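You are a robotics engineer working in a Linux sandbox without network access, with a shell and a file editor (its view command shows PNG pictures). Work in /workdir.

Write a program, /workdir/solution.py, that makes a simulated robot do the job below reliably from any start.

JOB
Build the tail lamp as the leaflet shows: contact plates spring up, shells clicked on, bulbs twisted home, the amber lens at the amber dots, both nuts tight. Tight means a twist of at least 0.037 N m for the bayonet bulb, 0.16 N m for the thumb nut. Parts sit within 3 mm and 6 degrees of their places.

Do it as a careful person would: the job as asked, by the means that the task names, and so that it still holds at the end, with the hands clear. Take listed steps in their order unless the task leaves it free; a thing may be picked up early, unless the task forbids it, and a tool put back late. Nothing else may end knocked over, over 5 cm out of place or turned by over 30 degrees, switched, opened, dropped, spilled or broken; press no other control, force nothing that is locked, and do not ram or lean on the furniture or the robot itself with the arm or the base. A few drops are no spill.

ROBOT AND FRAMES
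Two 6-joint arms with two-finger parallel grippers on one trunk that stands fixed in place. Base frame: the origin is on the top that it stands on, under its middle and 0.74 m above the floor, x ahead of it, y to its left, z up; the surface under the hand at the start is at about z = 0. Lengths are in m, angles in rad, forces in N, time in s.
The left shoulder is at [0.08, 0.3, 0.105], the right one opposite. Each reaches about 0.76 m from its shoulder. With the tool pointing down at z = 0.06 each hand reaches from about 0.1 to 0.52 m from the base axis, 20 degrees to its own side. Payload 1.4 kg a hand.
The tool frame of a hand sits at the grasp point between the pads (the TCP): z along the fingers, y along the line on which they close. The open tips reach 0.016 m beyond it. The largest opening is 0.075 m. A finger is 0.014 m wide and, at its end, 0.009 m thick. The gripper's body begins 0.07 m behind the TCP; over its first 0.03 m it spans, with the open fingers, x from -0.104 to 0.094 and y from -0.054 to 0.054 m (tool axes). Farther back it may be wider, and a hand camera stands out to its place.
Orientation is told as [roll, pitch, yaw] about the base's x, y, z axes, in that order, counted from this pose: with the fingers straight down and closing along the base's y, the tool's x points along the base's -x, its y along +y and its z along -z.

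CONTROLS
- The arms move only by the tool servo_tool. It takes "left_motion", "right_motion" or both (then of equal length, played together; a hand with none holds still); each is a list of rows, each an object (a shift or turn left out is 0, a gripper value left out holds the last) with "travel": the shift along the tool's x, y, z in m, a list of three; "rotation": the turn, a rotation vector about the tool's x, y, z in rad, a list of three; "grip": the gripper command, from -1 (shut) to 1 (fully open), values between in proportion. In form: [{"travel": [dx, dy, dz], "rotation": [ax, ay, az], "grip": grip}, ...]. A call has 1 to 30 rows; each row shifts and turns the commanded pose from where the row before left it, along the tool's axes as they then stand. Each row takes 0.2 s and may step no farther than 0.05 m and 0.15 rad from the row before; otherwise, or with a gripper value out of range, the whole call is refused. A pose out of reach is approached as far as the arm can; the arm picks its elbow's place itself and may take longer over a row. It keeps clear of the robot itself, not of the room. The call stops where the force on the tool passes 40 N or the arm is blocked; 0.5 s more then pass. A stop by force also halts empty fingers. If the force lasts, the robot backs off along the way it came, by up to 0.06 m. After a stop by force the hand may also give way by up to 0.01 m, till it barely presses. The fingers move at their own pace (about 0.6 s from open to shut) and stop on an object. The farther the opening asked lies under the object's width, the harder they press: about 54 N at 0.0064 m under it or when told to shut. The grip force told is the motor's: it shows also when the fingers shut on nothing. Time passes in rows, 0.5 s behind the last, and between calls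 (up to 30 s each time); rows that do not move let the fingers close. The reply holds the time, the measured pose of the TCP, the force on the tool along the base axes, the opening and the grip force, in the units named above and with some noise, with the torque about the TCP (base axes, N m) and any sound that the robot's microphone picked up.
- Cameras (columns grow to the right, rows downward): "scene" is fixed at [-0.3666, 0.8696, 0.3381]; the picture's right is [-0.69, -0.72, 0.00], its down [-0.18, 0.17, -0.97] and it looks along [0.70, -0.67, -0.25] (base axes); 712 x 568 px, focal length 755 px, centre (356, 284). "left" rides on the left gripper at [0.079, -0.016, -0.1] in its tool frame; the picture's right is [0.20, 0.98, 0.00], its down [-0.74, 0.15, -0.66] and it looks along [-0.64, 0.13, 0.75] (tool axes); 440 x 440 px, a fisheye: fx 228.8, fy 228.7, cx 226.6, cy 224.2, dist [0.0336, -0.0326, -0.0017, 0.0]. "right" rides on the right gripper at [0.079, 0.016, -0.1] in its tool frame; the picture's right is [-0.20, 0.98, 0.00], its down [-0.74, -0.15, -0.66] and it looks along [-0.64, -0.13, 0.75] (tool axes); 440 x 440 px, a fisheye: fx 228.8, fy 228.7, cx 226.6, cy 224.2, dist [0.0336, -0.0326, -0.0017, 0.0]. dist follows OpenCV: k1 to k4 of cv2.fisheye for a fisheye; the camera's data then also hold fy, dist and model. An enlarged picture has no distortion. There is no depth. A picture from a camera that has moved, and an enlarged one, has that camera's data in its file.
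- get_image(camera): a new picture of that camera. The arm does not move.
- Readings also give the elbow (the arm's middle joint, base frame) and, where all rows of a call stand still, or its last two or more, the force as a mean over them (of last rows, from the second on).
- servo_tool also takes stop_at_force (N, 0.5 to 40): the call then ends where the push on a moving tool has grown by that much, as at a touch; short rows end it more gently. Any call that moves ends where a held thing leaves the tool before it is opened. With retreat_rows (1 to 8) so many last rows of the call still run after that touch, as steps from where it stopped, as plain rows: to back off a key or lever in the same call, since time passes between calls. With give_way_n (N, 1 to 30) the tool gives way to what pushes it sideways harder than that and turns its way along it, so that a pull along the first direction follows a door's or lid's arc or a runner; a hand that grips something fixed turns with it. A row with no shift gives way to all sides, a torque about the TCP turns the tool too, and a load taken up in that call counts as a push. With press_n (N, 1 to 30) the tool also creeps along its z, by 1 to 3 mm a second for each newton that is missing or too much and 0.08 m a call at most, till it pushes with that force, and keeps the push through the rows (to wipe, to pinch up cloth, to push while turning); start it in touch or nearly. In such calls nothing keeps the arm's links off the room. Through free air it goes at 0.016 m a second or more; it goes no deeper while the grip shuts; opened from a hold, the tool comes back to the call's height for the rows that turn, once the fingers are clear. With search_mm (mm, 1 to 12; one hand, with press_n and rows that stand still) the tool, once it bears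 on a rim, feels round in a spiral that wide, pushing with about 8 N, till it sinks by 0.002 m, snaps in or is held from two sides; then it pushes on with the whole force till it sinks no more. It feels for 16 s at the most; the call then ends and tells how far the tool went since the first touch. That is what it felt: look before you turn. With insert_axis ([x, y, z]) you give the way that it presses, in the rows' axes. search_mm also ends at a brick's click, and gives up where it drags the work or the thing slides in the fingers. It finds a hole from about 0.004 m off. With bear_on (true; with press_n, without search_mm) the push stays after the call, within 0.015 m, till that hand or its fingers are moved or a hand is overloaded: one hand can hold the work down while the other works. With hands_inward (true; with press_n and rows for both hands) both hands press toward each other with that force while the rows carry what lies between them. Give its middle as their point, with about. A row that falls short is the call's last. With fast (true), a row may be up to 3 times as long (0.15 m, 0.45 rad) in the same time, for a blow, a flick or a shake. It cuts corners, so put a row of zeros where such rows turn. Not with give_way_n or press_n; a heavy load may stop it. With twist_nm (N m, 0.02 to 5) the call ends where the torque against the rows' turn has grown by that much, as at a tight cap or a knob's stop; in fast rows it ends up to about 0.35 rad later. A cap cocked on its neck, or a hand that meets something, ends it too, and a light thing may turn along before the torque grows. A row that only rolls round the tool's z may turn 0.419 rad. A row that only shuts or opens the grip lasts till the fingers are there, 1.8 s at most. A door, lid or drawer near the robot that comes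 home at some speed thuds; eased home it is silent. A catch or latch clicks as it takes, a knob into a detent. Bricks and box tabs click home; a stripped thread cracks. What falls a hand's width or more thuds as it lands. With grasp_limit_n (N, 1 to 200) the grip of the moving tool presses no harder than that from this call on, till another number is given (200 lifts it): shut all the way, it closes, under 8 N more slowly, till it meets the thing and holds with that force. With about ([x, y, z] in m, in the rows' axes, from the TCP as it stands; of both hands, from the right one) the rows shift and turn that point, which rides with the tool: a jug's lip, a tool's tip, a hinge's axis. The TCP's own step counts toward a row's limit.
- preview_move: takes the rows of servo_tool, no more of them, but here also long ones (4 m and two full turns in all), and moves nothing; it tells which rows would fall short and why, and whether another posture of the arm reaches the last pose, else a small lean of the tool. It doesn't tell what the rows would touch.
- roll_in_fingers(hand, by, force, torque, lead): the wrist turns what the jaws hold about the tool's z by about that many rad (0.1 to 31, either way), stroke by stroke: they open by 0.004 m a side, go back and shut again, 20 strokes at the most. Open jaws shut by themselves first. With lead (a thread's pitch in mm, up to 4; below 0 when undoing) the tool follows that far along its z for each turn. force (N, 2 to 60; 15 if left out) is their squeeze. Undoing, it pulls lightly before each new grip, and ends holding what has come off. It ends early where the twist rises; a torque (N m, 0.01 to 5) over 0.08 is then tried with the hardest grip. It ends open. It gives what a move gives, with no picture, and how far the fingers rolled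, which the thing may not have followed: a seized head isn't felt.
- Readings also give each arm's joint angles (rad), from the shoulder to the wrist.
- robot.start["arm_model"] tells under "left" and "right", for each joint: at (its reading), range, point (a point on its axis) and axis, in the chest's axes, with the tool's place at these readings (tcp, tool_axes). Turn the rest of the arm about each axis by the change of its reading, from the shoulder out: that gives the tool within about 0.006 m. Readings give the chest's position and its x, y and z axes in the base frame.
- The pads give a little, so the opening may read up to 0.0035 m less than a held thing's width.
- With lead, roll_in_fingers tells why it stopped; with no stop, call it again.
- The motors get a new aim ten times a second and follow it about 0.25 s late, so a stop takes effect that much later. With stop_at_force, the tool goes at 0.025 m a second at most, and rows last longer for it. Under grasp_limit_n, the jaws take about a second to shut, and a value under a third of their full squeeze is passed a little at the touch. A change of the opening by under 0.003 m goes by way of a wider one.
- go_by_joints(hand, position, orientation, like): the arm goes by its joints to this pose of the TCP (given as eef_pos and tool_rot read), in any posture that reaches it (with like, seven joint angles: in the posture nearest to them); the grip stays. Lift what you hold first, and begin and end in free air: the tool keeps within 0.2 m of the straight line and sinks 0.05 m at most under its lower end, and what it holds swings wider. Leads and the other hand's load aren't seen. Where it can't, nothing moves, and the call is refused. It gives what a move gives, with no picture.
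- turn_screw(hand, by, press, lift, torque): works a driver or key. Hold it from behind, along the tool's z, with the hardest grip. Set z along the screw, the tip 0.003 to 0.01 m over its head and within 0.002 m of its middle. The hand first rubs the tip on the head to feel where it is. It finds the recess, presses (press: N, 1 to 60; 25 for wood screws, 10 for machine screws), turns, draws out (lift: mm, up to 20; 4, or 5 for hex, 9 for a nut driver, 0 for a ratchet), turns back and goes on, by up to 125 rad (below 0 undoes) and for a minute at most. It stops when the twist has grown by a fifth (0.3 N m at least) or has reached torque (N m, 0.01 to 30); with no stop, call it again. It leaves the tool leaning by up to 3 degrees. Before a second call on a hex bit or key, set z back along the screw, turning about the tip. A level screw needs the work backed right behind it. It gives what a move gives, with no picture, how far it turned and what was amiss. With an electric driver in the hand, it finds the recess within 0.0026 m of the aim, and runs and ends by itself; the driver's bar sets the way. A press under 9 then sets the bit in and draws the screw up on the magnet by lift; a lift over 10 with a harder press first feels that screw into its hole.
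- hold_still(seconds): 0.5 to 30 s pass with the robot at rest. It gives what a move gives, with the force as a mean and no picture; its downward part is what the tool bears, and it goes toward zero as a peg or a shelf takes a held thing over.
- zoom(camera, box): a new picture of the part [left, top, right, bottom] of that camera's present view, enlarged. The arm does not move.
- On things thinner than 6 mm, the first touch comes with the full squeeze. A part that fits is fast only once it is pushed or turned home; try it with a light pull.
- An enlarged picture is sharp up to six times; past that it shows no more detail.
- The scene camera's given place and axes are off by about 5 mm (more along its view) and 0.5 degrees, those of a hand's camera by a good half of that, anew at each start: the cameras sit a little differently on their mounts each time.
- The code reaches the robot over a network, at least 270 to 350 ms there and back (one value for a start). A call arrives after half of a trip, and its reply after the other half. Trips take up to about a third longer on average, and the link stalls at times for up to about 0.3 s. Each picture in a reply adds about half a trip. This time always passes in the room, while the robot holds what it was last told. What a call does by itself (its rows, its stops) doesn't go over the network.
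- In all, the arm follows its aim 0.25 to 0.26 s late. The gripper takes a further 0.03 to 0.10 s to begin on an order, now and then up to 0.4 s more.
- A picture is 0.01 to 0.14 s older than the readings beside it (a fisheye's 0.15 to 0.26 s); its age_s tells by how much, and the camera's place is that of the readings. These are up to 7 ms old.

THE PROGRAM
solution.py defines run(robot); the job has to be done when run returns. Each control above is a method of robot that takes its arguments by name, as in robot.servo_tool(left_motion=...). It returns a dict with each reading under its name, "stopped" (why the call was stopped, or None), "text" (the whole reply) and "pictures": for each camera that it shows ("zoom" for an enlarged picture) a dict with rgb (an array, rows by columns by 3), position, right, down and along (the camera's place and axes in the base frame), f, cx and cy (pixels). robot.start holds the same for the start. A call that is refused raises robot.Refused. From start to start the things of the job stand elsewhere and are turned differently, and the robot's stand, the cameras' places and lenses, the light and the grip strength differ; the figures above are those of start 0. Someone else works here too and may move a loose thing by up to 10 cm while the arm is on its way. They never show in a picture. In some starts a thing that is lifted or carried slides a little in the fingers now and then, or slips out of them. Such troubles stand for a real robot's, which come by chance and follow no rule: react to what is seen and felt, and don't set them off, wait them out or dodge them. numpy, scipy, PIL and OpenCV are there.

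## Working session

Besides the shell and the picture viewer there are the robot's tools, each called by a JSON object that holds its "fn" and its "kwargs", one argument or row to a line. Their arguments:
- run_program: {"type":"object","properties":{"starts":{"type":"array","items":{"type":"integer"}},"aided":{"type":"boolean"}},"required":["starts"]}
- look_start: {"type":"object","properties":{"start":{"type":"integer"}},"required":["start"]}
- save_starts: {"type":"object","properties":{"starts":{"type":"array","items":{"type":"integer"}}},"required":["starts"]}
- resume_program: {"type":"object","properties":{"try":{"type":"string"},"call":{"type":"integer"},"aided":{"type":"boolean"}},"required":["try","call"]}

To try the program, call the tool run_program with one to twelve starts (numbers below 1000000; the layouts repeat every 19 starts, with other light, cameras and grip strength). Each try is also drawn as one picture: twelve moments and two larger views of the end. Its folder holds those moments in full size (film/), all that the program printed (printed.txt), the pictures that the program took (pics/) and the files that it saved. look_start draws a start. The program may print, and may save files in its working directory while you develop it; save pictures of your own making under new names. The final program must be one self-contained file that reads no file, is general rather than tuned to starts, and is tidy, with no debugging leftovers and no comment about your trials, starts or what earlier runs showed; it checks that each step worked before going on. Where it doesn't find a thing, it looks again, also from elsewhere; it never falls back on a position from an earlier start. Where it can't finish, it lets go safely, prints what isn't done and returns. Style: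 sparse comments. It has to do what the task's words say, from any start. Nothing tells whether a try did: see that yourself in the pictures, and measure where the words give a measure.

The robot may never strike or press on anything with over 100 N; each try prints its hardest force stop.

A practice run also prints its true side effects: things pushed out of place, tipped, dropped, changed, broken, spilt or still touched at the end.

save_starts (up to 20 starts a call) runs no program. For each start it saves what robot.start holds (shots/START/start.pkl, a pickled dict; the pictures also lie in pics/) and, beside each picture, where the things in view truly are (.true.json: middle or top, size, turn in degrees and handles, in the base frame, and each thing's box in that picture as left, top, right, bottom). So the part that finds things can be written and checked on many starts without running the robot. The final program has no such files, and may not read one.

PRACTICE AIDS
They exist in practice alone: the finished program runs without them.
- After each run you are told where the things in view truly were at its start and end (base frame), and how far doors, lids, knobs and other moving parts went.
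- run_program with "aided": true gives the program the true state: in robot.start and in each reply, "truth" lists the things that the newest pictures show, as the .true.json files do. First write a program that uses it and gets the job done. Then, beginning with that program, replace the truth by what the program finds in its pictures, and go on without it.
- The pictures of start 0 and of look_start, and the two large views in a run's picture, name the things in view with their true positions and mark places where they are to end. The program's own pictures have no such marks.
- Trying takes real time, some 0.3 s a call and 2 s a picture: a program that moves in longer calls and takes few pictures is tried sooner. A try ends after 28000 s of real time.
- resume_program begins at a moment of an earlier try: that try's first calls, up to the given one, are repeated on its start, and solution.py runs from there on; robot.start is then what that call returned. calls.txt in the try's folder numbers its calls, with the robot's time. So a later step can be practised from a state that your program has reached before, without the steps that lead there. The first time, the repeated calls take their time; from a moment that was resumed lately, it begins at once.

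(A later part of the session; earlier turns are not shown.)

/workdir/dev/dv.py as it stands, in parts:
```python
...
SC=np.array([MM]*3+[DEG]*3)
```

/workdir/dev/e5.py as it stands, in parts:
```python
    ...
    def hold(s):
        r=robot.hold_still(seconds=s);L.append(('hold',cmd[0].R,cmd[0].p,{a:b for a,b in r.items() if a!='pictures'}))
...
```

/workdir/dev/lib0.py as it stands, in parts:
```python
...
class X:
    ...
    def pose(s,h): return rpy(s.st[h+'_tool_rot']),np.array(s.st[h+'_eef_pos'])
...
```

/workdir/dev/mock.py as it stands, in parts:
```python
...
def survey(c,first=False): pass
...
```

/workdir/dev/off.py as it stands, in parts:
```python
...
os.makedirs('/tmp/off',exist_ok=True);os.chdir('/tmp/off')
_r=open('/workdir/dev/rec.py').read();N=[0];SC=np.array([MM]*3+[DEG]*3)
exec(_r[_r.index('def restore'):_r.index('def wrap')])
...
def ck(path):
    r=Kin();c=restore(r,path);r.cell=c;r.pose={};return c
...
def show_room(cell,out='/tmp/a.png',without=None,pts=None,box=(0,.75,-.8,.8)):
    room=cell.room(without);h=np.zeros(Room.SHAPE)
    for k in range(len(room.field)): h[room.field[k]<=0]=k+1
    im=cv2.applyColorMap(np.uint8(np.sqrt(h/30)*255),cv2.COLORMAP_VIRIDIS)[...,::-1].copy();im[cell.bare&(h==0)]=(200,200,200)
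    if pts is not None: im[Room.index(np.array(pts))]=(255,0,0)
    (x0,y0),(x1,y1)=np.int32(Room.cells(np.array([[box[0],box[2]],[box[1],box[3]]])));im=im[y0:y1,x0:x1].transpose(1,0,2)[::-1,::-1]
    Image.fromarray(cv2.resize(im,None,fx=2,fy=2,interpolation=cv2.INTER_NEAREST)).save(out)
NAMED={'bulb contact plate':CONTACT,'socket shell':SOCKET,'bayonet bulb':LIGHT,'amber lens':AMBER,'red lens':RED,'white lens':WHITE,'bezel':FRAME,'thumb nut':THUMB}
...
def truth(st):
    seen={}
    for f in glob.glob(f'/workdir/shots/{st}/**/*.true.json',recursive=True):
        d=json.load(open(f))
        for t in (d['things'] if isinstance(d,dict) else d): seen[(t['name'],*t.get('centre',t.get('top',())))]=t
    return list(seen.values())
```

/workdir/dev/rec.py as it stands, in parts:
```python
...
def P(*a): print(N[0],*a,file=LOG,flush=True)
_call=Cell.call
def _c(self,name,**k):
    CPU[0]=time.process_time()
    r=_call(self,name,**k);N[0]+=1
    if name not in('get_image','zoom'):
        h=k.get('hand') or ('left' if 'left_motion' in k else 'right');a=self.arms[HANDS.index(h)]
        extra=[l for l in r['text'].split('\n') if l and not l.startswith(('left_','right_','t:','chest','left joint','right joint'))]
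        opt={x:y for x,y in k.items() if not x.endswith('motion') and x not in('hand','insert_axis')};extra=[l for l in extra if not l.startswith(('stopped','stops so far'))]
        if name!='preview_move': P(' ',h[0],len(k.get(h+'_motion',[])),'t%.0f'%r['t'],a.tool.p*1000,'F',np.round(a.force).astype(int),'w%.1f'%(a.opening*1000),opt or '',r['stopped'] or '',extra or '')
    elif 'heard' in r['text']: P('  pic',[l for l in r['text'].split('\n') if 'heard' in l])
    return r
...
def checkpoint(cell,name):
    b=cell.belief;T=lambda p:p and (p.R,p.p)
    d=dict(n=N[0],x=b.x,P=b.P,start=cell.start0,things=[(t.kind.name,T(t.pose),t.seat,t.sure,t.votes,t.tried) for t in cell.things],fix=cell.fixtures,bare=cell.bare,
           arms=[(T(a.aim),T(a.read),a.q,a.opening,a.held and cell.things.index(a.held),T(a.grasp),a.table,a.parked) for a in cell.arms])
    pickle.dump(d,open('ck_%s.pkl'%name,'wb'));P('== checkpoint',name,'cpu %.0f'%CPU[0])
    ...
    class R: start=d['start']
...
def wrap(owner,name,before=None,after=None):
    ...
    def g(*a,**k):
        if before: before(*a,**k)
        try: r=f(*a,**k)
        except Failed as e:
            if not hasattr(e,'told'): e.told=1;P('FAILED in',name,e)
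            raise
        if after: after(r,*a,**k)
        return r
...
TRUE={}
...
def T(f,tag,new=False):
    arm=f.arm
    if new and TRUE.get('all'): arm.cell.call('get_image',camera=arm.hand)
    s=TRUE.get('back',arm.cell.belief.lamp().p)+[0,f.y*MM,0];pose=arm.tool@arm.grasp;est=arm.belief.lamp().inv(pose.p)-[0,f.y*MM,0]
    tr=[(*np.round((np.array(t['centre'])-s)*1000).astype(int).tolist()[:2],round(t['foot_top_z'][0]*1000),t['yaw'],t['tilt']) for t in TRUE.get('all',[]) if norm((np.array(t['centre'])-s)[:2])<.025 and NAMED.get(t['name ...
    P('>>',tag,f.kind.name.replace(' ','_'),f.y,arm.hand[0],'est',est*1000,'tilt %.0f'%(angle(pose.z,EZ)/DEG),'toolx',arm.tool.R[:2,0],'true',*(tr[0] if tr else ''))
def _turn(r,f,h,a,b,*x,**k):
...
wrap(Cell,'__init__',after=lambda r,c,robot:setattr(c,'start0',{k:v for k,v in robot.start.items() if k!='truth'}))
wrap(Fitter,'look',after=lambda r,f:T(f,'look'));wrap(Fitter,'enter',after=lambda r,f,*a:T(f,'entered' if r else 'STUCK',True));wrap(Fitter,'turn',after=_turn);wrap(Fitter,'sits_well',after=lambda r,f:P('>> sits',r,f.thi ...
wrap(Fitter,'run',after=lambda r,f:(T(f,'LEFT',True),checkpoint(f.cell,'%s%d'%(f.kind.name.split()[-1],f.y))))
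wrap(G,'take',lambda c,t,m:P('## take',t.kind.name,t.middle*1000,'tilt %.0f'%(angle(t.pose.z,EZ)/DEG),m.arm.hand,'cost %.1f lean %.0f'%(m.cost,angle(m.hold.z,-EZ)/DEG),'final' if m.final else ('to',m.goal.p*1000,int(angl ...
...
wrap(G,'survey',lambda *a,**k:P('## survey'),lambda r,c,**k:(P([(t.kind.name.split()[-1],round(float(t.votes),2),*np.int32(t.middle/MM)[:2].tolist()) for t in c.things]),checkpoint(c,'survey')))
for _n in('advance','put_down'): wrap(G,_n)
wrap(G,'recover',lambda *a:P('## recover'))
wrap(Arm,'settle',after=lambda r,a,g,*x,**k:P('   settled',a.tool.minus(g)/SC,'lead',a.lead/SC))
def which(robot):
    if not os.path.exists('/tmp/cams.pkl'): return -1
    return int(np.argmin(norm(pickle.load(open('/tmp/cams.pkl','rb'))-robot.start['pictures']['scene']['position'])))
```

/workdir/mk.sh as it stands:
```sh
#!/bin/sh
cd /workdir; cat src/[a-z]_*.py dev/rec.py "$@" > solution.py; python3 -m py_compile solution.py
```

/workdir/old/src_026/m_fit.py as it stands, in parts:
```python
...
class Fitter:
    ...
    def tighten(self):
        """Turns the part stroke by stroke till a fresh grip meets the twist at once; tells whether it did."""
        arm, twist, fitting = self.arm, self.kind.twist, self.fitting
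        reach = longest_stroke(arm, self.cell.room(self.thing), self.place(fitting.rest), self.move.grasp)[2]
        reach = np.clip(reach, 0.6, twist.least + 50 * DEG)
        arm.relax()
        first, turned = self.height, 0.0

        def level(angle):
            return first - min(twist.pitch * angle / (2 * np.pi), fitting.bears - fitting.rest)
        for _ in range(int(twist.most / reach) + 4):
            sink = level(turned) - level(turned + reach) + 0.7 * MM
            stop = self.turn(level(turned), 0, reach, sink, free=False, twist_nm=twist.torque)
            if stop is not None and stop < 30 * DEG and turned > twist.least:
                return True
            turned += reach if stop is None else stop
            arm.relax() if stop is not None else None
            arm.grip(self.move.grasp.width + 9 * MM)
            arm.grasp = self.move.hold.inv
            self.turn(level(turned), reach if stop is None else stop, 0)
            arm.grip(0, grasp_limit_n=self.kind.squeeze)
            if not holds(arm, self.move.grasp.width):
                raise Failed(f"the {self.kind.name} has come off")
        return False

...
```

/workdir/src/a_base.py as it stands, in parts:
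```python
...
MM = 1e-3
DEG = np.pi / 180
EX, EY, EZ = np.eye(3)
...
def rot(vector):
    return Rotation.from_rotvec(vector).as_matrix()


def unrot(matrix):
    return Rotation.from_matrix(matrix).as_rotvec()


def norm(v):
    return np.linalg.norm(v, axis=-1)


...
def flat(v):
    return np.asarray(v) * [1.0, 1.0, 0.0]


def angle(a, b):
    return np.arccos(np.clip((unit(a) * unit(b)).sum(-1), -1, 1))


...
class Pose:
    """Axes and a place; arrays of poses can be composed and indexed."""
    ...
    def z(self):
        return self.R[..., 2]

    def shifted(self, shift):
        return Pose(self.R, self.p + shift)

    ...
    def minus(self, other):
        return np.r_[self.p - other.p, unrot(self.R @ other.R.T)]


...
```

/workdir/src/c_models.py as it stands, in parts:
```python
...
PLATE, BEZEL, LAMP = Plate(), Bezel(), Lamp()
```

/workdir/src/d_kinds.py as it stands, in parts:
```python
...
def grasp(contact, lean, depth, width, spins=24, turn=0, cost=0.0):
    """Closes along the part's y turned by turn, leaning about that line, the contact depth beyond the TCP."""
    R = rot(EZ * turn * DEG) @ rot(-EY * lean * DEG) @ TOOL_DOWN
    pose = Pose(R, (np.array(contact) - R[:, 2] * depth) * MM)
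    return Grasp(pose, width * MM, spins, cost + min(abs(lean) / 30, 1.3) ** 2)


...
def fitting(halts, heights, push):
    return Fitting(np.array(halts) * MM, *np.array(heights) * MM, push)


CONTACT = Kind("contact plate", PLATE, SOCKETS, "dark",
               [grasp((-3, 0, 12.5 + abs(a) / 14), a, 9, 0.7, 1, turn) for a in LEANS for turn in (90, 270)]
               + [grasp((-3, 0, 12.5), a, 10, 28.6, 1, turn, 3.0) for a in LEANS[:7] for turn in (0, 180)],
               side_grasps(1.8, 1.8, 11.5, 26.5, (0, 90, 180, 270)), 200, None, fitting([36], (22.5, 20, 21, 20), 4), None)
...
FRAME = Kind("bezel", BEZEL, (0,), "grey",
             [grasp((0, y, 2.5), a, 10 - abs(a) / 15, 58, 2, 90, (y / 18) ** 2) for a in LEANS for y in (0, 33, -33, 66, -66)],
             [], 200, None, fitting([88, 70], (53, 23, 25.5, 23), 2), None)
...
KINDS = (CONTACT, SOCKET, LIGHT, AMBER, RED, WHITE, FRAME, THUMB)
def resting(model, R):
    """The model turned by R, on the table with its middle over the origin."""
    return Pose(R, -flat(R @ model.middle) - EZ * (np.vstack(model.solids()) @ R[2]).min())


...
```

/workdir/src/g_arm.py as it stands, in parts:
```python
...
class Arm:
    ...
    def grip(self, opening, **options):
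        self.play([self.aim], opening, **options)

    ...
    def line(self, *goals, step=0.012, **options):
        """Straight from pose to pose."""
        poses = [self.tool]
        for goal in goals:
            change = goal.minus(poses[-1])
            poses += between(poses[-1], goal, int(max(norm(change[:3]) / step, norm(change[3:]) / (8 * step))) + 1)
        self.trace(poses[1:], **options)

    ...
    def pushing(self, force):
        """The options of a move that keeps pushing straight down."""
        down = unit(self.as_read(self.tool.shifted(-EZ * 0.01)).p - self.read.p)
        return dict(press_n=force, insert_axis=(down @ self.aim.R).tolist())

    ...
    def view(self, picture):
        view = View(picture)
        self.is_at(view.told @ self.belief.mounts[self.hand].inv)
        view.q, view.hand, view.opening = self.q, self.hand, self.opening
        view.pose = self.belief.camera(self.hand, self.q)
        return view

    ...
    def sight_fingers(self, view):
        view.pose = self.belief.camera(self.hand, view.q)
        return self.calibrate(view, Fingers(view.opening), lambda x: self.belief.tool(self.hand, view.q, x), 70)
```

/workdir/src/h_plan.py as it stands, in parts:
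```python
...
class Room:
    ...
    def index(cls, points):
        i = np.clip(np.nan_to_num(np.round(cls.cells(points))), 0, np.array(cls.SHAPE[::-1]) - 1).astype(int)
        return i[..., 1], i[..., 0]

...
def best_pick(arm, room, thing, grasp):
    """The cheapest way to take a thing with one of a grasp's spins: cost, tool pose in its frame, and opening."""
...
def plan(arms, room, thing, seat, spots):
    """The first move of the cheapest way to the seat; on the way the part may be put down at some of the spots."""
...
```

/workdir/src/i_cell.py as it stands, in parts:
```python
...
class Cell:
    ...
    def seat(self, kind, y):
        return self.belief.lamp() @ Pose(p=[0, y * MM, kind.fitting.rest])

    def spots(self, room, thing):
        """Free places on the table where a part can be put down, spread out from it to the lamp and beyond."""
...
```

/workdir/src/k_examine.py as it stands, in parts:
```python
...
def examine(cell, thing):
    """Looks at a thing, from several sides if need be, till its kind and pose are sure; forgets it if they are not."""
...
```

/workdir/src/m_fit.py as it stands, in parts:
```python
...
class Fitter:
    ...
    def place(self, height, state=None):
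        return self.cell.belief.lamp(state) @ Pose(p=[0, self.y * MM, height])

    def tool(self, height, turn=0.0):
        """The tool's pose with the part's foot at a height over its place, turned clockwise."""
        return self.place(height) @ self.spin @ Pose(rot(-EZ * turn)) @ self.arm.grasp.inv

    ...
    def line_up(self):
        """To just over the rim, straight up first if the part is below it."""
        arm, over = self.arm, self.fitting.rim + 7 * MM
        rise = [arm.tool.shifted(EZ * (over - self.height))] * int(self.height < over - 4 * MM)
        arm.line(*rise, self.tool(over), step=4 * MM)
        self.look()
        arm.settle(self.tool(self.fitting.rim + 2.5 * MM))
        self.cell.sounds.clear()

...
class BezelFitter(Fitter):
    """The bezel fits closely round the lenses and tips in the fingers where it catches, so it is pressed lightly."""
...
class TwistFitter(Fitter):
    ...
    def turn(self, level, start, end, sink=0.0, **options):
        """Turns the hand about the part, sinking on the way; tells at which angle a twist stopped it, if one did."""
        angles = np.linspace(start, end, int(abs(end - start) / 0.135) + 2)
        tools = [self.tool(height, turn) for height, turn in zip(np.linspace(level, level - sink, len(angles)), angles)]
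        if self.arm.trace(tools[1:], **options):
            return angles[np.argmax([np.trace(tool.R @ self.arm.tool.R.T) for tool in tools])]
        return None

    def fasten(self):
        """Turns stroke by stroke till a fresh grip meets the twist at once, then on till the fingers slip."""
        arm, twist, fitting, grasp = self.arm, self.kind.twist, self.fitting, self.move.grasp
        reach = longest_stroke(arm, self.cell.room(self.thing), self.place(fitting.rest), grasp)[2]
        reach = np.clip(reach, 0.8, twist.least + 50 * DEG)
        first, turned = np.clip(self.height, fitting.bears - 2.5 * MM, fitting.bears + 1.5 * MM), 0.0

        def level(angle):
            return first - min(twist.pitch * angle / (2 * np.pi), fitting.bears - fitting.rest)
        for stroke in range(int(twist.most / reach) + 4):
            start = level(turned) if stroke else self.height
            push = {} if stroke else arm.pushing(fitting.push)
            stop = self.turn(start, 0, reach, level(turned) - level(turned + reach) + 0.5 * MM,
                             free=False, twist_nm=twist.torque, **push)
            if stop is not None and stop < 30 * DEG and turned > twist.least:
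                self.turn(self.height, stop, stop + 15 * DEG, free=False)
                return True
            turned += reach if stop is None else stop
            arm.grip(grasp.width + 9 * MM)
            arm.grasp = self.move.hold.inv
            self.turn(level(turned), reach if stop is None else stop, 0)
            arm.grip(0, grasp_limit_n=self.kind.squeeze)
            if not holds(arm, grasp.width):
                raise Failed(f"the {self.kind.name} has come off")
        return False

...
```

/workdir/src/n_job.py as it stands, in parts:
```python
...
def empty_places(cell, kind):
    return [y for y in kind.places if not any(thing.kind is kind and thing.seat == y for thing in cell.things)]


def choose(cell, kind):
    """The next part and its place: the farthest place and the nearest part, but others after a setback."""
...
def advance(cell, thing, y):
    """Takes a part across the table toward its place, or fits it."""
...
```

```bash
cd /workdir; python3 - <<'EOF'
def sub(f,a,b,n=1):
    s=open(f).read();assert s.count(a)>=1,(f,a);open(f,'w').write(s.replace(a,b,n))
m='src/m_fit.py'
sub(m,'''        arm, over = self.arm, self.fitting.rim + 7 * MM
        rise = [arm.tool.shifted(EZ * (over - self.height))] * int(self.height < over - 4 * MM)
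        arm.line(*rise, self.tool(over), step=4 * MM)
''','''        arm, over = self.arm, self.tool(self.fitting.rim + 7 * MM)
        risen = Pose(over.R, flat(arm.tool.p) + EZ * over.p[2])
        arm.line(*[risen] * int(arm.tool.p[2] < over.p[2] - 4 * MM), over, step=4 * MM)
''')
sub(m,'''        first, turned = np.clip(self.height, fitting.bears - 2.5 * MM, fitting.bears + 1.5 * MM), 0.0

        def level(angle):
            return first - min(twist.pitch * angle / (2 * np.pi), fitting.bears - fitting.rest)
        for stroke in range(int(twist.most / reach) + 4):
            start = level(turned) if stroke else self.height
            push = {} if stroke else arm.pushing(fitting.push)
            stop = self.turn(start, 0, reach, level(turned) - level(turned + reach) + 0.5 * MM,
                             free=False, twist_nm=twist.torque, **push)
''','''        first, turned = self.height, 0.0

        def sunk(angle):
            return min(twist.pitch * angle / (2 * np.pi), fitting.bears - fitting.rest)
        for stroke in range(int(twist.most / reach) + 4):
            push = {} if stroke else arm.pushing(fitting.push)
            stop = self.turn(first - sunk(turned), 0, reach, sunk(turned + reach) - sunk(turned) + 0.5 * MM,
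                             free=False, twist_nm=twist.torque, **push)
''')
sub(m,'''            arm.grip(grasp.width + 9 * MM)
''','''            if stroke == 0:
                first = np.clip(self.height + sunk(turned), fitting.bears - 2 * MM, fitting.bears + 1.5 * MM)
            arm.grip(grasp.width + 9 * MM)
''')
sub(m,"self.turn(level(turned), reach if stop is None else stop, 0)","self.turn(first - sunk(turned), reach if stop is None else stop, 0)")
r='dev/rec.py'
s=open(r).read()
a=s.index("        if name!='preview_move'");b=s.index("    elif 'heard'")
s=s[:a]+"""        a.torque=np.array(r.get(h+'_ft_torque',[0,0,0]))
        if name=='go_by_joints': P('  sync',h[0],a.tool.p*1000,r['stopped'] or '',extra or '')
        elif name!='preview_move': P(' ',h[0],len(k.get(h+'_motion',[])),'t%.0f'%r['t'],a.tool.p*1000,'F',np.round(r[h+'_wrist_force']).astype(int),'Tz%.2f'%a.torque[2],'w%.1f'%(a.opening*1000),opt or '',r['stopped'] or '',extra or '')
"""+s[b:]
s=s.replace("    r=_call(self,name,**k);N[0]+=1\n","    try: r=_call(self,name,**k)\n    except Failed as e: P('REFUSED',name,e);raise\n    N[0]+=1\n")
a=s.index("wrap(Fitter,'look'");b=s.index("wrap(Fitter,'run'")
s=s[:a]+"""wrap(Fitter,'look',after=lambda r,f:T(f,'look'));wrap(TwistFitter,'turn',after=_turn);wrap(Fitter,'sits_well',after=lambda r,f:P('>> sits',r,f.thing.pose.minus(f.place(f.fitting.rest)@f.spin)/SC))
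for _c_ in (Fitter,ShellFitter,BezelFitter,NutFitter): wrap(_c_,'enter',after=lambda r,f,*a:T(f,'entered' if r else 'STUCK',True))
wrap(Fitter,'press',after=lambda r,f:T(f,'pressed',True));wrap(TwistFitter,'fasten',after=lambda r,f:P('>> tight',r))
"""+s[b:]
s=s.replace("'toolx',arm.tool.R[:2,0],'true',*(tr[0] if tr else ''))","'true',*(tr[0] if tr else ''),*([(int(round((t['centre'][0]-s[0])*1000)),int(round((t['centre'][1]-s[1])*1000)),round(t['foot_top_z'][0]*1000),t['tilt']) for t in TRUE.get('all',[]) if 'lens' in t['name']] if f.kind is FRAME else []))")
s=s.replace("for _n in('advance','put_down'): wrap(G,_n)","for _n in('advance','put_down'): wrap(G,_n)\nwrap(Arm,'travel')")
s=s.replace("a.parked) for a in cell.arms])","a.parked) for a in cell.arms])")
s+='''def capped(cell,kind,most=5,calls=900):
    n=0
    while empty_places(cell,kind):
        n+=1
        if n>most*len(kind.places)+5 or N[0]>calls: P('STOPPED budget',kind.name);return False
        thing,y=choose(cell,kind)
        try:
            if thing is None: survey(cell)
            elif not thing.sure: examine(cell,thing)
            else: advance(cell,thing,y)
        except Failed:
            if thing is not None: thing.setbacks+=1
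    return True
def begin(robot):
    global ST
    cell=Cell(robot);ST=which(robot);P('start',ST)
    for arm in cell.arms: arm.sight_fingers(arm.view(robot.start["pictures"][arm.hand]))
    survey(cell,first=True);return cell
'''
open(r,'w').write(s)
EOF
cat > dev/x28.py <<'EOF'
_enter=BezelFitter.enter
def enter(f,radius):
    r=_enter(f,radius)
    while r and getattr(f,'trial',0)<2 and N[0]<300:
        f.trial=getattr(f,'trial',0)+1;f.line_up();a=ST+2.2*f.trial
        d=np.array([np.cos(a),np.sin(a),0])*1.5*MM;P('>> trial offset',d*1000)
        f.arm.line(f.tool(f.fitting.rim+2.5*MM).shifted(d),free=False);r=_enter(f,radius)
    return r
BezelFitter.enter=enter
def run(robot):
    cell=begin(robot);amp={0:3.5,1:5.5,2:8}[[0,1,2,5,7,8,9,11,13,15,16,17].index(ST)%3];BezelFitter.SEARCHES=(amp,amp,amp+1);P('>> amp',amp)
    for kind in KINDS[3:]: capped(cell,kind,3,520)
EOF
./mk.sh dev/x28.py
cat > dev/m39.py <<'EOF'
exec(open('/workdir/dev/off.py').read())
import time
cell=ck('026_start0/ck_plate-66.pkl')
th=min(cell.things,key=lambda t:norm(t.middle-[.237,.357,0]))
for tilt,yaw in ((145,0),(145,130),(-145,250),(160,40)):
    th.pose=resting(PLATE,rot(EZ*yaw*DEG)@rot(EY*tilt*DEG)).shifted([.2386,.359,0])
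    for k in range(4):
        room=cell.room(th);t0=time.time();m=plan(cell.arms,room,th,cell.seat(CONTACT,0),cell.spots(room,th))
        print(tilt,yaw,'%.1f'%m.cost,m.final,'lean',int(angle(m.hold.z,-EZ)/DEG),'to',int(angle(m.goal.z,EZ)/DEG),m.goal.p*1000,'%.0fs'%(time.time()-t0))
        if m.final or np.isinf(m.cost) or m.goal.z[2]>0: break
        th.pose=m.goal
cell=ck('026_start10/ck_survey.pkl');th=min(cell.things,key=lambda t:norm(t.middle-[.136,.27,0]))
for yaw in range(0,180,30):
    th.pose=Pose(rot(EZ*yaw*DEG),[.136,.271,.01]);room=cell.room(th);m=plan(cell.arms,room,th,cell.seat(CONTACT,0),cell.spots(room,th));print(yaw,'%.1f'%m.cost,m.arm.hand,m.final,m.grasp.width,int(angle(m.hold.z,-EZ)/DEG))
print([t for t in truth(10) if 'plate' in t['name']][-1])
EOF
python3 dev/m39.py
```

```text
145 0 14.5 False lean 114 to 60 [241.01 247.33  25.22] 22s
145 130 15.7 False lean 104 to 60 [241.7  246.75  25.22] 22s
-145 250 17.8 False lean 122 to 144 [244.49 249.86  13.35] 21s
-145 250 10.8 False lean 94 to 54 [242.58 246.61  10.48] 21s
160 40 inf True lean 0 to 0 [360.39 111.13  20.  ] 22s
0 inf left True 0.0007 0
30 inf left True 0.0007 0
60 4.2 left True 0.0007 37
90 inf left True 0.0007 0
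120 inf left True 0.0007 0
150 inf left True 0.0007 0
{'name': 'bulb contact plate', 'centre': [0.133, 0.267, 0.017], 'size': [0.027, 0.028, 0.014], 'yaw': -66.0, 'tilt': 0, 'foot_top_z': [0.01, 0.024], 'box': [-7, 73, 27, 117]}
```

```bash
cd /workdir; cat > dev/m39.py <<'EOF'
exec(open('/workdir/dev/off.py').read())
cell=ck('026_start0/ck_plate-66.pkl');print([np.degrees(unrot(t.pose.R)[2]) for t in cell.things if t.seat is not None],'truth 31')
cell=ck('026_start10/ck_survey.pkl');th=min(cell.things,key=lambda t:norm(t.middle-[.136,.27,0]))
for pos in ([.136,.271,.01],[.128,.267,.01]):
  out=[]
  for yaw in range(0,180,10):
    th.pose=Pose(rot(EZ*yaw*DEG),pos);room=cell.room(th)
    c=[(round(float(best_pick(a,room,th,g)[0]),1),a.hand[0],round(g.width*1000),int(angle(g.pose.z,-EZ)/DEG)) for a in cell.arms for g in CONTACT.grasps]
    out.append((yaw,*min(c)))
  print([o for o in out if np.isfinite(o[1])])
show_room(cell,without=th,pts=th.points,box=(-.05,.45,-.1,.6))
EOF
python3 dev/m39.py
```

```text
[np.float64(31.54336052830646)] truth 31
[(60, 2.4, 'l', 1, 37), (70, 2.1, 'l', 1, 37), (80, 2.1, 'l', 1, 37)]
[]
```

View /tmp/a.png

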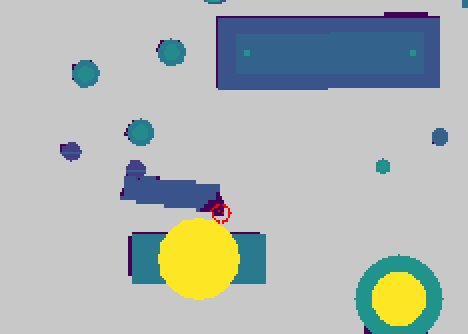

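```bash
cd /workdir; cat > dev/m40.py <<'EOF'
exec(open('/workdir/dev/off.py').read())
for st in range(19):
    class R: start=start(st)
    cell=Cell(R);out=[]
    for t in truth(st):
        if t['name'] in NAMED:
            r=min(norm(flat(np.array(t['centre'])-a.link.base)) for a in cell.arms)
            if r<.15 or r>.5: out.append((t['name'].split()[-1],int(r*1000),*np.int32(np.array(t['centre'])*1000).tolist(),int(t['yaw']),t['tilt']))
    print(st,cell.arms[0].link.base[:2],out)
EOF
python3 dev/m40.py
```

```text
0 [0.06 0.3 ] [('bulb', 138, 128, -180, 19, -162, 0)]
1 [0.06 0.3 ] []
2 [0.06 0.3 ] [('lens', 601, 586, 8, 31, -113, 0), ('bezel', 539, 479, -640, 17, -96, 0)]
3 [0.06 0.3 ] [('plate', 142, 198, 335, 7, 51, 0)]
4 [0.06 0.3 ] [('lens', 523, 441, 659, 31, -91, 0), ('lens', 508, 526, 503, 31, -170, 0)]
5 [0.06 0.3 ] [('plate', 139, 191, 348, 25, -69, 0), ('lens', 550, 598, 416, 31, -177, 0)]
6 [0.06 0.3 ] [('plate', 128, 144, 397, 7, 163, 0)]
7 [0.06 0.3 ] [('lens', 547, 533, 24, 31, 95, 0)]
8 [0.06 0.3 ] [('plate', 132, 193, 299, 7, -34, 0)]
9 [0.06 0.3 ] [('plate', 137, 129, 181, 12, 23, 28), ('bulb', 131, 144, -401, 19, -25, 0)]
10 [0.06 0.3 ] [('plate', 80, 133, 267, 17, -66, 0), ('lens', 525, 575, 405, 31, -66, 0)]
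11 [0.06 0.3 ] [('bezel', 503, 468, -595, 17, -94, 0), ('nut', 510, 398, -683, 8, 87, 0)]
12 [0.06 0.3 ] []
13 [0.06 0.3 ] [('lens', 570, 550, 7, 31, 58, 0), ('bezel', 511, 431, -652, 17, -89, 0)]
14 [0.06 0.3 ] [('lens', 511, 479, 7, 31, -18, 0)]
15 [0.06 0.3 ] [('plate', 137, 194, 331, 25, -166, 0), ('plate', 120, 167, 244, 7, -20, 0)]
16 [0.06 0.3 ] [('plate', 120, 160, 367, 7, -149, 0), ('lens', 519, 484, 600, 31, -145, 0)]
17 [0.06 0.3 ] [('plate', 113, 172, 321, 7, 140, 0), ('lens', 515, 463, 621, 31, -110, 0)]
18 [0.06 0.3 ] [('bulb', 121, 174, -341, 19, -46, 0)]
```

```bash
cd /workdir; ls; wc -l src/*.py; cat mk.sh; cat dev/x28.py
```

```text
__pycache__
dev
ev.sh
lg.sh
mk.sh
mont.py
old
pics
runs
shots
solution.py
src
start0
tab.py
  100 src/a_base.py
  223 src/b_vision.py
  199 src/c_models.py
   88 src/d_kinds.py
   65 src/e_kin.py
   79 src/f_belief.py
  266 src/g_arm.py
  160 src/h_plan.py
  105 src/i_cell.py
  210 src/j_survey.py
  140 src/k_examine.py
   86 src/l_handle.py
  229 src/m_fit.py
   96 src/n_job.py
 2046 total
#!/bin/sh
cd /workdir; cat src/[a-z]_*.py dev/rec.py "$@" > solution.py; python3 -m py_compile solution.py
_enter=BezelFitter.enter
def enter(f,radius):
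    r=_enter(f,radius)
    while r and getattr(f,'trial',0)<2 and N[0]<300:
        f.trial=getattr(f,'trial',0)+1;f.line_up();a=ST+2.2*f.trial
        d=np.array([np.cos(a),np.sin(a),0])*1.5*MM;P('>> trial offset',d*1000)
        f.arm.line(f.tool(f.fitting.rim+2.5*MM).shifted(d),free=False);r=_enter(f,radius)
    return r
BezelFitter.enter=enter
def run(robot):
    cell=begin(robot);amp={0:3.5,1:5.5,2:8}[[0,1,2,5,7,8,9,11,13,15,16,17].index(ST)%3];BezelFitter.SEARCHES=(amp,amp,amp+1);P('>> amp',amp)
    for kind in KINDS[3:]: capped(cell,kind,3,520)
```

```bash
cd /workdir; cat src/g_arm.py
```

```text
# ---------------------------------------------------------------- one arm

class Failed(Exception):
    """A step that did not work out."""


# How far each joint trails its command, and how far a pressing hand creeps in a row for each newton.
FRICTION = np.radians([0.05, 0.17, 0.17, 0.4, 0.48, 0.5])
CREEP = 0.3 * MM


def hull(opening):
    """Points on the fingers, the gripper's body and its camera, in the tool frame."""
    tip = np.array([(7, 0, 16), (7, 9, 16), (-7, 9, 16), (-7, 0, 16)])
    root = np.array([(7, 0, -62), (7, 40, -62), (-45, 24, -62), (-90, 4, -62)])
    finger = np.vstack([tip, np.linspace(tip, root, 7)[1:, 1:].reshape(-1, 3)]) * MM + EY * opening / 2
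    camera = np.vstack([block((60, 0, -130), (100, 22, -102)), np.array([(88, 0, -92), (88, 22, -92)]) * MM])
    side = np.vstack([finger, block((-100, 0, -100), (9, 54, -70)), camera])
    return np.vstack([side, side * [1, -1, 1]])


def between(a, b, count):
    step = b.minus(a)
    return [a.moved(step * (i + 1) / count) for i in range(count)]


def read_pose(reply, hand):
    return Pose(Rotation.from_euler("xyz", reply[hand + "_tool_rot"]).as_matrix() @ TOOL_DOWN, reply[hand + "_eef_pos"])


class Arm:
    """Moves and looks in true coordinates. read and aim are the tool's pose as the motors tell it and are told it;
    lead is how far the aim has lately had to lie beyond the reading."""

    def __init__(self, cell, hand, start):
        self.cell, self.hand, self.belief = cell, hand, cell.belief
        self.link = self.belief.links[hand]
        self.read = self.aim = read_pose(start, hand)
        self.lead, self.heading = np.zeros(6), 0.0
        self.q = self.link.joints(self.read.R, self.read.p)
        self.lens = View(start["pictures"][hand])
        self.held = self.grasp = self.table = None
        self.parked = False
        self.update(start)

    def update(self, reply):
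        if self.hand + "_eef_pos" in reply:
            self.opening, self.angles = reply[self.hand + "_grip_width"], list(reply[self.hand + "_joint angles"])
            self.is_at(read_pose(reply, self.hand))

    def is_at(self, read):
        q = self.link.joints(read.R, read.p)
        if np.isfinite(q).all():
            if np.abs(q - self.q).max() > 0.1 * DEG:
                self.belief.forget(self.hand, np.abs(q - self.q))
            self.read, self.q = read, q

    @property
    def tool(self):
        return self.belief.tool(self.hand, self.q)

    def joints(self, R, p):
        return self.belief.joints(self.hand, R, p)

    def as_read(self, pose):
        q = self.joints(pose.R, pose.p)
        if not np.isfinite(q).all():
            raise Failed("a pose is out of reach")
        return self.link.pose(q)

    def body(self):
        """Points on the gripper and on what it holds, in the tool frame."""
        load = [self.grasp(solid) for solid in self.held.model.solids()] if self.held else []
        return np.vstack([hull(self.opening)] + [points[::3] for points in load])

    # Moving

    def play(self, aims, grip=None, **options):
        """Commands a series of poses as read; tells whether a twist or a search ended the move."""
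        rows = []
        for a, b in zip([self.aim] + aims, aims):
            step = a.inv @ b
            parts = [a] + between(a, b, int(max(norm(step.p) / 0.049, norm(unrot(step.R)) / 0.148)) + 1)
            moves = [c.inv @ d for c, d in zip(parts, parts[1:])]
            rows += [{"travel": move.p.round(7).tolist(), "rotation": unrot(move.R).round(7).tolist()} for move in moves]
        if grip is not None:
            rows[0]["grip"] = float(np.clip(2 * grip / OPENING - 1, -1, 1))
        for i in range(0, len(rows), 30):
            reply = self.cell.call("servo_tool", **{self.hand + "_motion": rows[i:i + 30]}, **options)
            if reply["stopped"] or "out of reach" in reply["text"]:
                self.relax()
                if re.search("twist|torque|it sank|held from two|drag|slid", reply["stopped"] or ""):
                    return True
                miss = aims[-1].minus(self.read)
                if reply["stopped"] or norm(miss[:3]) > 4 * MM or norm(miss[3:]) > 3 * DEG:
                    raise Failed(f"the {self.hand} hand did not get where it was sent")
                return False
        self.aim = aims[-1]
        if "press_n" in options:
            self.relax()
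        return False

    def relax(self):
        """Makes the present pose the commanded one, which takes the push off what the hand touches."""
        self.aim = self.read
        orientation = Rotation.from_matrix(self.read.R @ TOOL_DOWN).as_euler("xyz").tolist()
        with contextlib.suppress(Failed):
            self.cell.call("go_by_joints", hand=self.hand, position=self.read.p.tolist(), orientation=orientation,
                           like=self.angles)

    def grip(self, opening, **options):
        self.play([self.aim], opening, **options)

    def steer(self, path, grip=None, free=True, **options):
        """Along joint angles from the present ones on, each joint led by as much as its friction holds it back."""
        if not np.isfinite(path).all():
            raise Failed("a pose is out of reach")
        path = np.clip(path, self.link.limits[:, 0] + 1.3 * DEG, self.link.limits[:, 1] - 1.3 * DEG)
        padded = np.vstack([path[0], path, path[-1]])
        way = np.tanh((padded[3:] - padded[:-3]) / (0.08 * DEG))
        aims = [self.link.pose(q).moved(self.lead) for q in path[1:] + FRICTION * way]
        ended = self.play(aims + aims[-1:] * 2, grip, **options)
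        if free:
            most = np.repeat([3.5 * MM, 0.7 * DEG], 3)
            self.lead = np.clip(self.lead + 0.6 * np.clip(self.link.pose(path[-1]).minus(self.read), -most, most), -most, most)
        return ended

    def trace(self, poses, **options):
        poses = stack(poses)
        return self.steer(np.vstack([self.q, self.joints(poses.R, poses.p)]), **options)

    def line(self, *goals, step=0.012, **options):
        """Straight from pose to pose."""
        poses = [self.tool]
        for goal in goals:
            change = goal.minus(poses[-1])
            poses += between(poses[-1], goal, int(max(norm(change[:3]) / step, norm(change[3:]) / (8 * step))) + 1)
        self.trace(poses[1:], **options)

    def settle(self, goal, within=0.8 * MM, tries=3):
        """Down to a pose, and down to it anew while the tool ends up beside it."""
        for again in range(tries):
            self.line(*[goal.shifted(EZ * 4 * MM)] * (again > 0), goal, step=3 * MM)
            if norm(goal.minus(self.tool)[:2]) < within:
                return

    def pushing(self, force):
        """The options of a move that keeps pushing straight down."""
        down = unit(self.as_read(self.tool.shifted(-EZ * 0.01)).p - self.read.p)
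        return dict(press_n=force, insert_axis=(down @ self.aim.R).tolist())

    def press(self, force, depth=0.0, sway=0.0):
        """Creeps down by up to depth till the hand bears on something, swaying to and fro along ever new lines."""
        count = 5 + int(depth / (CREEP * force))
        beat = np.arange(1, 1 + (count + 3) // 4 * 4) * np.pi / 4
        self.heading += 2.0
        lines = self.heading + beat // np.pi * 0.8
        shifts = sway * np.sin(beat)[:, None] * np.c_[np.cos(lines), np.sin(lines), 0 * lines]
        self.play([self.aim.shifted(shift) for shift in shifts], **self.pushing(force))

    def seek(self, force, radius):
        """Feels round for the hole under what the hand holds."""
        self.play([self.aim] * 20, search_mm=radius, **self.pushing(force))

    def raised(self, pose, height, body):
        """Joints that hold the body above a height over this pose, leaning outward as far as the wrist needs."""
        across = np.cross(EZ, unit(flat(pose.p - self.link.base)))
        R = rot(-across * np.arange(0, 75, 1.5)[:, None] * DEG) @ pose.R
        lowest = (R[:, 2] @ body.T).min(1) + pose.p[2]
        q = self.joints(R, pose.p + EZ * np.maximum(height - lowest, 0)[:, None])
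        margin = self.link.margin(q)
        return q[np.argmax(np.minimum(margin, 2 * DEG))]

    def route(self, goal, height, body, drawn_in):
        """Joints that climb to a height, draw the arm in, swing it round, stretch it out and come down."""
        def climb(pose):
            lowest = pose(body)[:, 2].min()
            return [self.raised(pose, h, body) for h in np.r_[np.arange(lowest, height, 0.012), height]]
        up, down = climb(self.tool), climb(goal)
        corners = np.array([up[-1], up[-1], down[-1], down[-1]])
        corners[1:3, 1:4] += drawn_in * (np.radians([0, 95, 85]) - corners[1:3, 1:4])
        over = np.vstack([np.linspace(a, b, int(np.nan_to_num(np.abs(b - a).max()) / (2.5 * DEG)) + 3)
                          for a, b in zip(corners, corners[1:])])
        return np.array(up + [self.raised(self.belief.tool(self.hand, q), height, body) for q in over] + down[::-1])

    def travel(self, goal, grip=None):
        """Up, over and down to a pose, on the lowest way that clears everything."""
        body, room, routes = self.body(), self.cell.room(self.held), []
        for drawn_in, height in itertools.product((0, 0.5, 1), (0.075, 0.1, 0.13, 0.17)):
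            path = self.route(goal, height, body, drawn_in)
            if np.isfinite(path).all():
                points = np.array([self.belief.tool(self.hand, q)(body) for q in path])
                gaps = np.minimum(room.gaps(points).min(1), room.wrist_gaps(self.link, path))
                way = np.r_[0, np.cumsum(norm(np.diff(points[:, 0], axis=0)))]
                wanted = np.minimum(np.minimum(gaps[0] + 0.1 * way, gaps[-1] + 0.1 * (way[-1] - way)), 0.015)
                if gaps.min() > min(gaps[0], gaps[-1], 0) - 3 * MM:
                    routes.append(((gaps - wanted).min() - 0.003 * way[-1], path))
                    if (gaps - wanted).min() > -3 * MM:
                        break
        if not routes:
            raise Failed("there is no clear way to a pose")
        self.follow(max(routes, key=lambda route: route[0])[1], grip)

    def follow(self, path, grip=None):
        poses = [self.link.pose(q) for q in path]
        moves = np.array([b.minus(a) for a, b in zip(poses, poses[1:])])
        pace = 0.03 if self.held else 0.04
        rows = np.r_[0, np.cumsum(np.maximum(norm(moves[:, :3]) / pace, norm(moves[:, 3:]) / 0.135) + 1e-6)]
        count = int(rows[-1]) + 3
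        marks = np.cumsum(np.minimum(np.minimum(np.arange(count), np.arange(count)[::-1]) + 1, 2))
        at = marks / marks[-1] * rows[-1]
        self.steer(np.vstack([self.q, np.column_stack([np.interp(at, rows, joint) for joint in path.T])]), grip)

    # Looking

    def view(self, picture):
        view = View(picture)
        self.is_at(view.told @ self.belief.mounts[self.hand].inv)
        view.q, view.hand, view.opening = self.q, self.hand, self.opening
        view.pose = self.belief.camera(self.hand, self.q)
        return view

    def look(self):
        return self.view(self.cell.call("get_image", camera=self.hand)["pictures"][self.hand])

    def zoom(self, points, margin=8 * MM):
        self.lens.pose = self.belief.camera(self.hand, self.q)
        u = self.lens.pixels(points)
        half = max(np.ptp(u, axis=0).max() / 2 + margin * self.lens.scale(points.mean(0)), self.lens.size[0] / 12)
        half = min(half, self.lens.size.min() / 2)
        middle = np.clip((u.min(0) + u.max(0)) / 2, half, self.lens.size - half)
        box = np.round(np.r_[middle - half, middle + half]).astype(int).tolist()
        return self.view(self.cell.call("zoom", camera=self.hand, box=box)["pictures"]["zoom"])

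    def unblocked(self, view, but=None):
        """A view from where the camera is now believed to be, without the gripper and the things other than but."""
        tool = self.belief.tool(self.hand, view.q)
        view.pose = tool @ self.belief.mount(self.hand)
        solids = [tool(solid) for solid in Fingers(view.opening).solids()]
        for thing in self.cell.things:
            pose = tool @ self.grasp if thing is self.held else thing.pose
            nearer = but is None or norm(pose.p - view.pose.p) < norm(but.pose.p - view.pose.p) - 0.02
            if thing.sure and thing is not but and nearer:
                solids += [pose(solid) for solid in thing.model.solids()]
        return view.behind(solids)

    def calibrate(self, view, model, thing, least):
        """Fits a thing whose pose follows from the filter's state, and lets the filter learn from it."""
        H = self.belief.slopes(self.hand, view.q, thing)
        pose, doubt = thing(self.belief.x), self.belief.doubt(H)
        sigma = np.sqrt(np.diag(doubt))
        fit = locate(view, model, pose, np.linalg.inv(doubt), np.clip(3.5 * sigma[:3].max(), 4 * MM, 0.07),
                     2 * sigma[2], min(2.5 * sigma[5], 10 * DEG))
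        good = fit.share > 0.55 and fit.count > least
        if good:
            self.belief.absorb(H, fit.pose.minus(pose), fit.info)
        return good

    def sight_lamp(self, view=None, least=25):
        return self.calibrate(self.unblocked(view or self.look()), LAMP, self.belief.lamp, least)

    def sight_fingers(self, view):
        view.pose = self.belief.camera(self.hand, view.q)
        return self.calibrate(view, Fingers(view.opening), lambda x: self.belief.tool(self.hand, view.q, x), 70)
```

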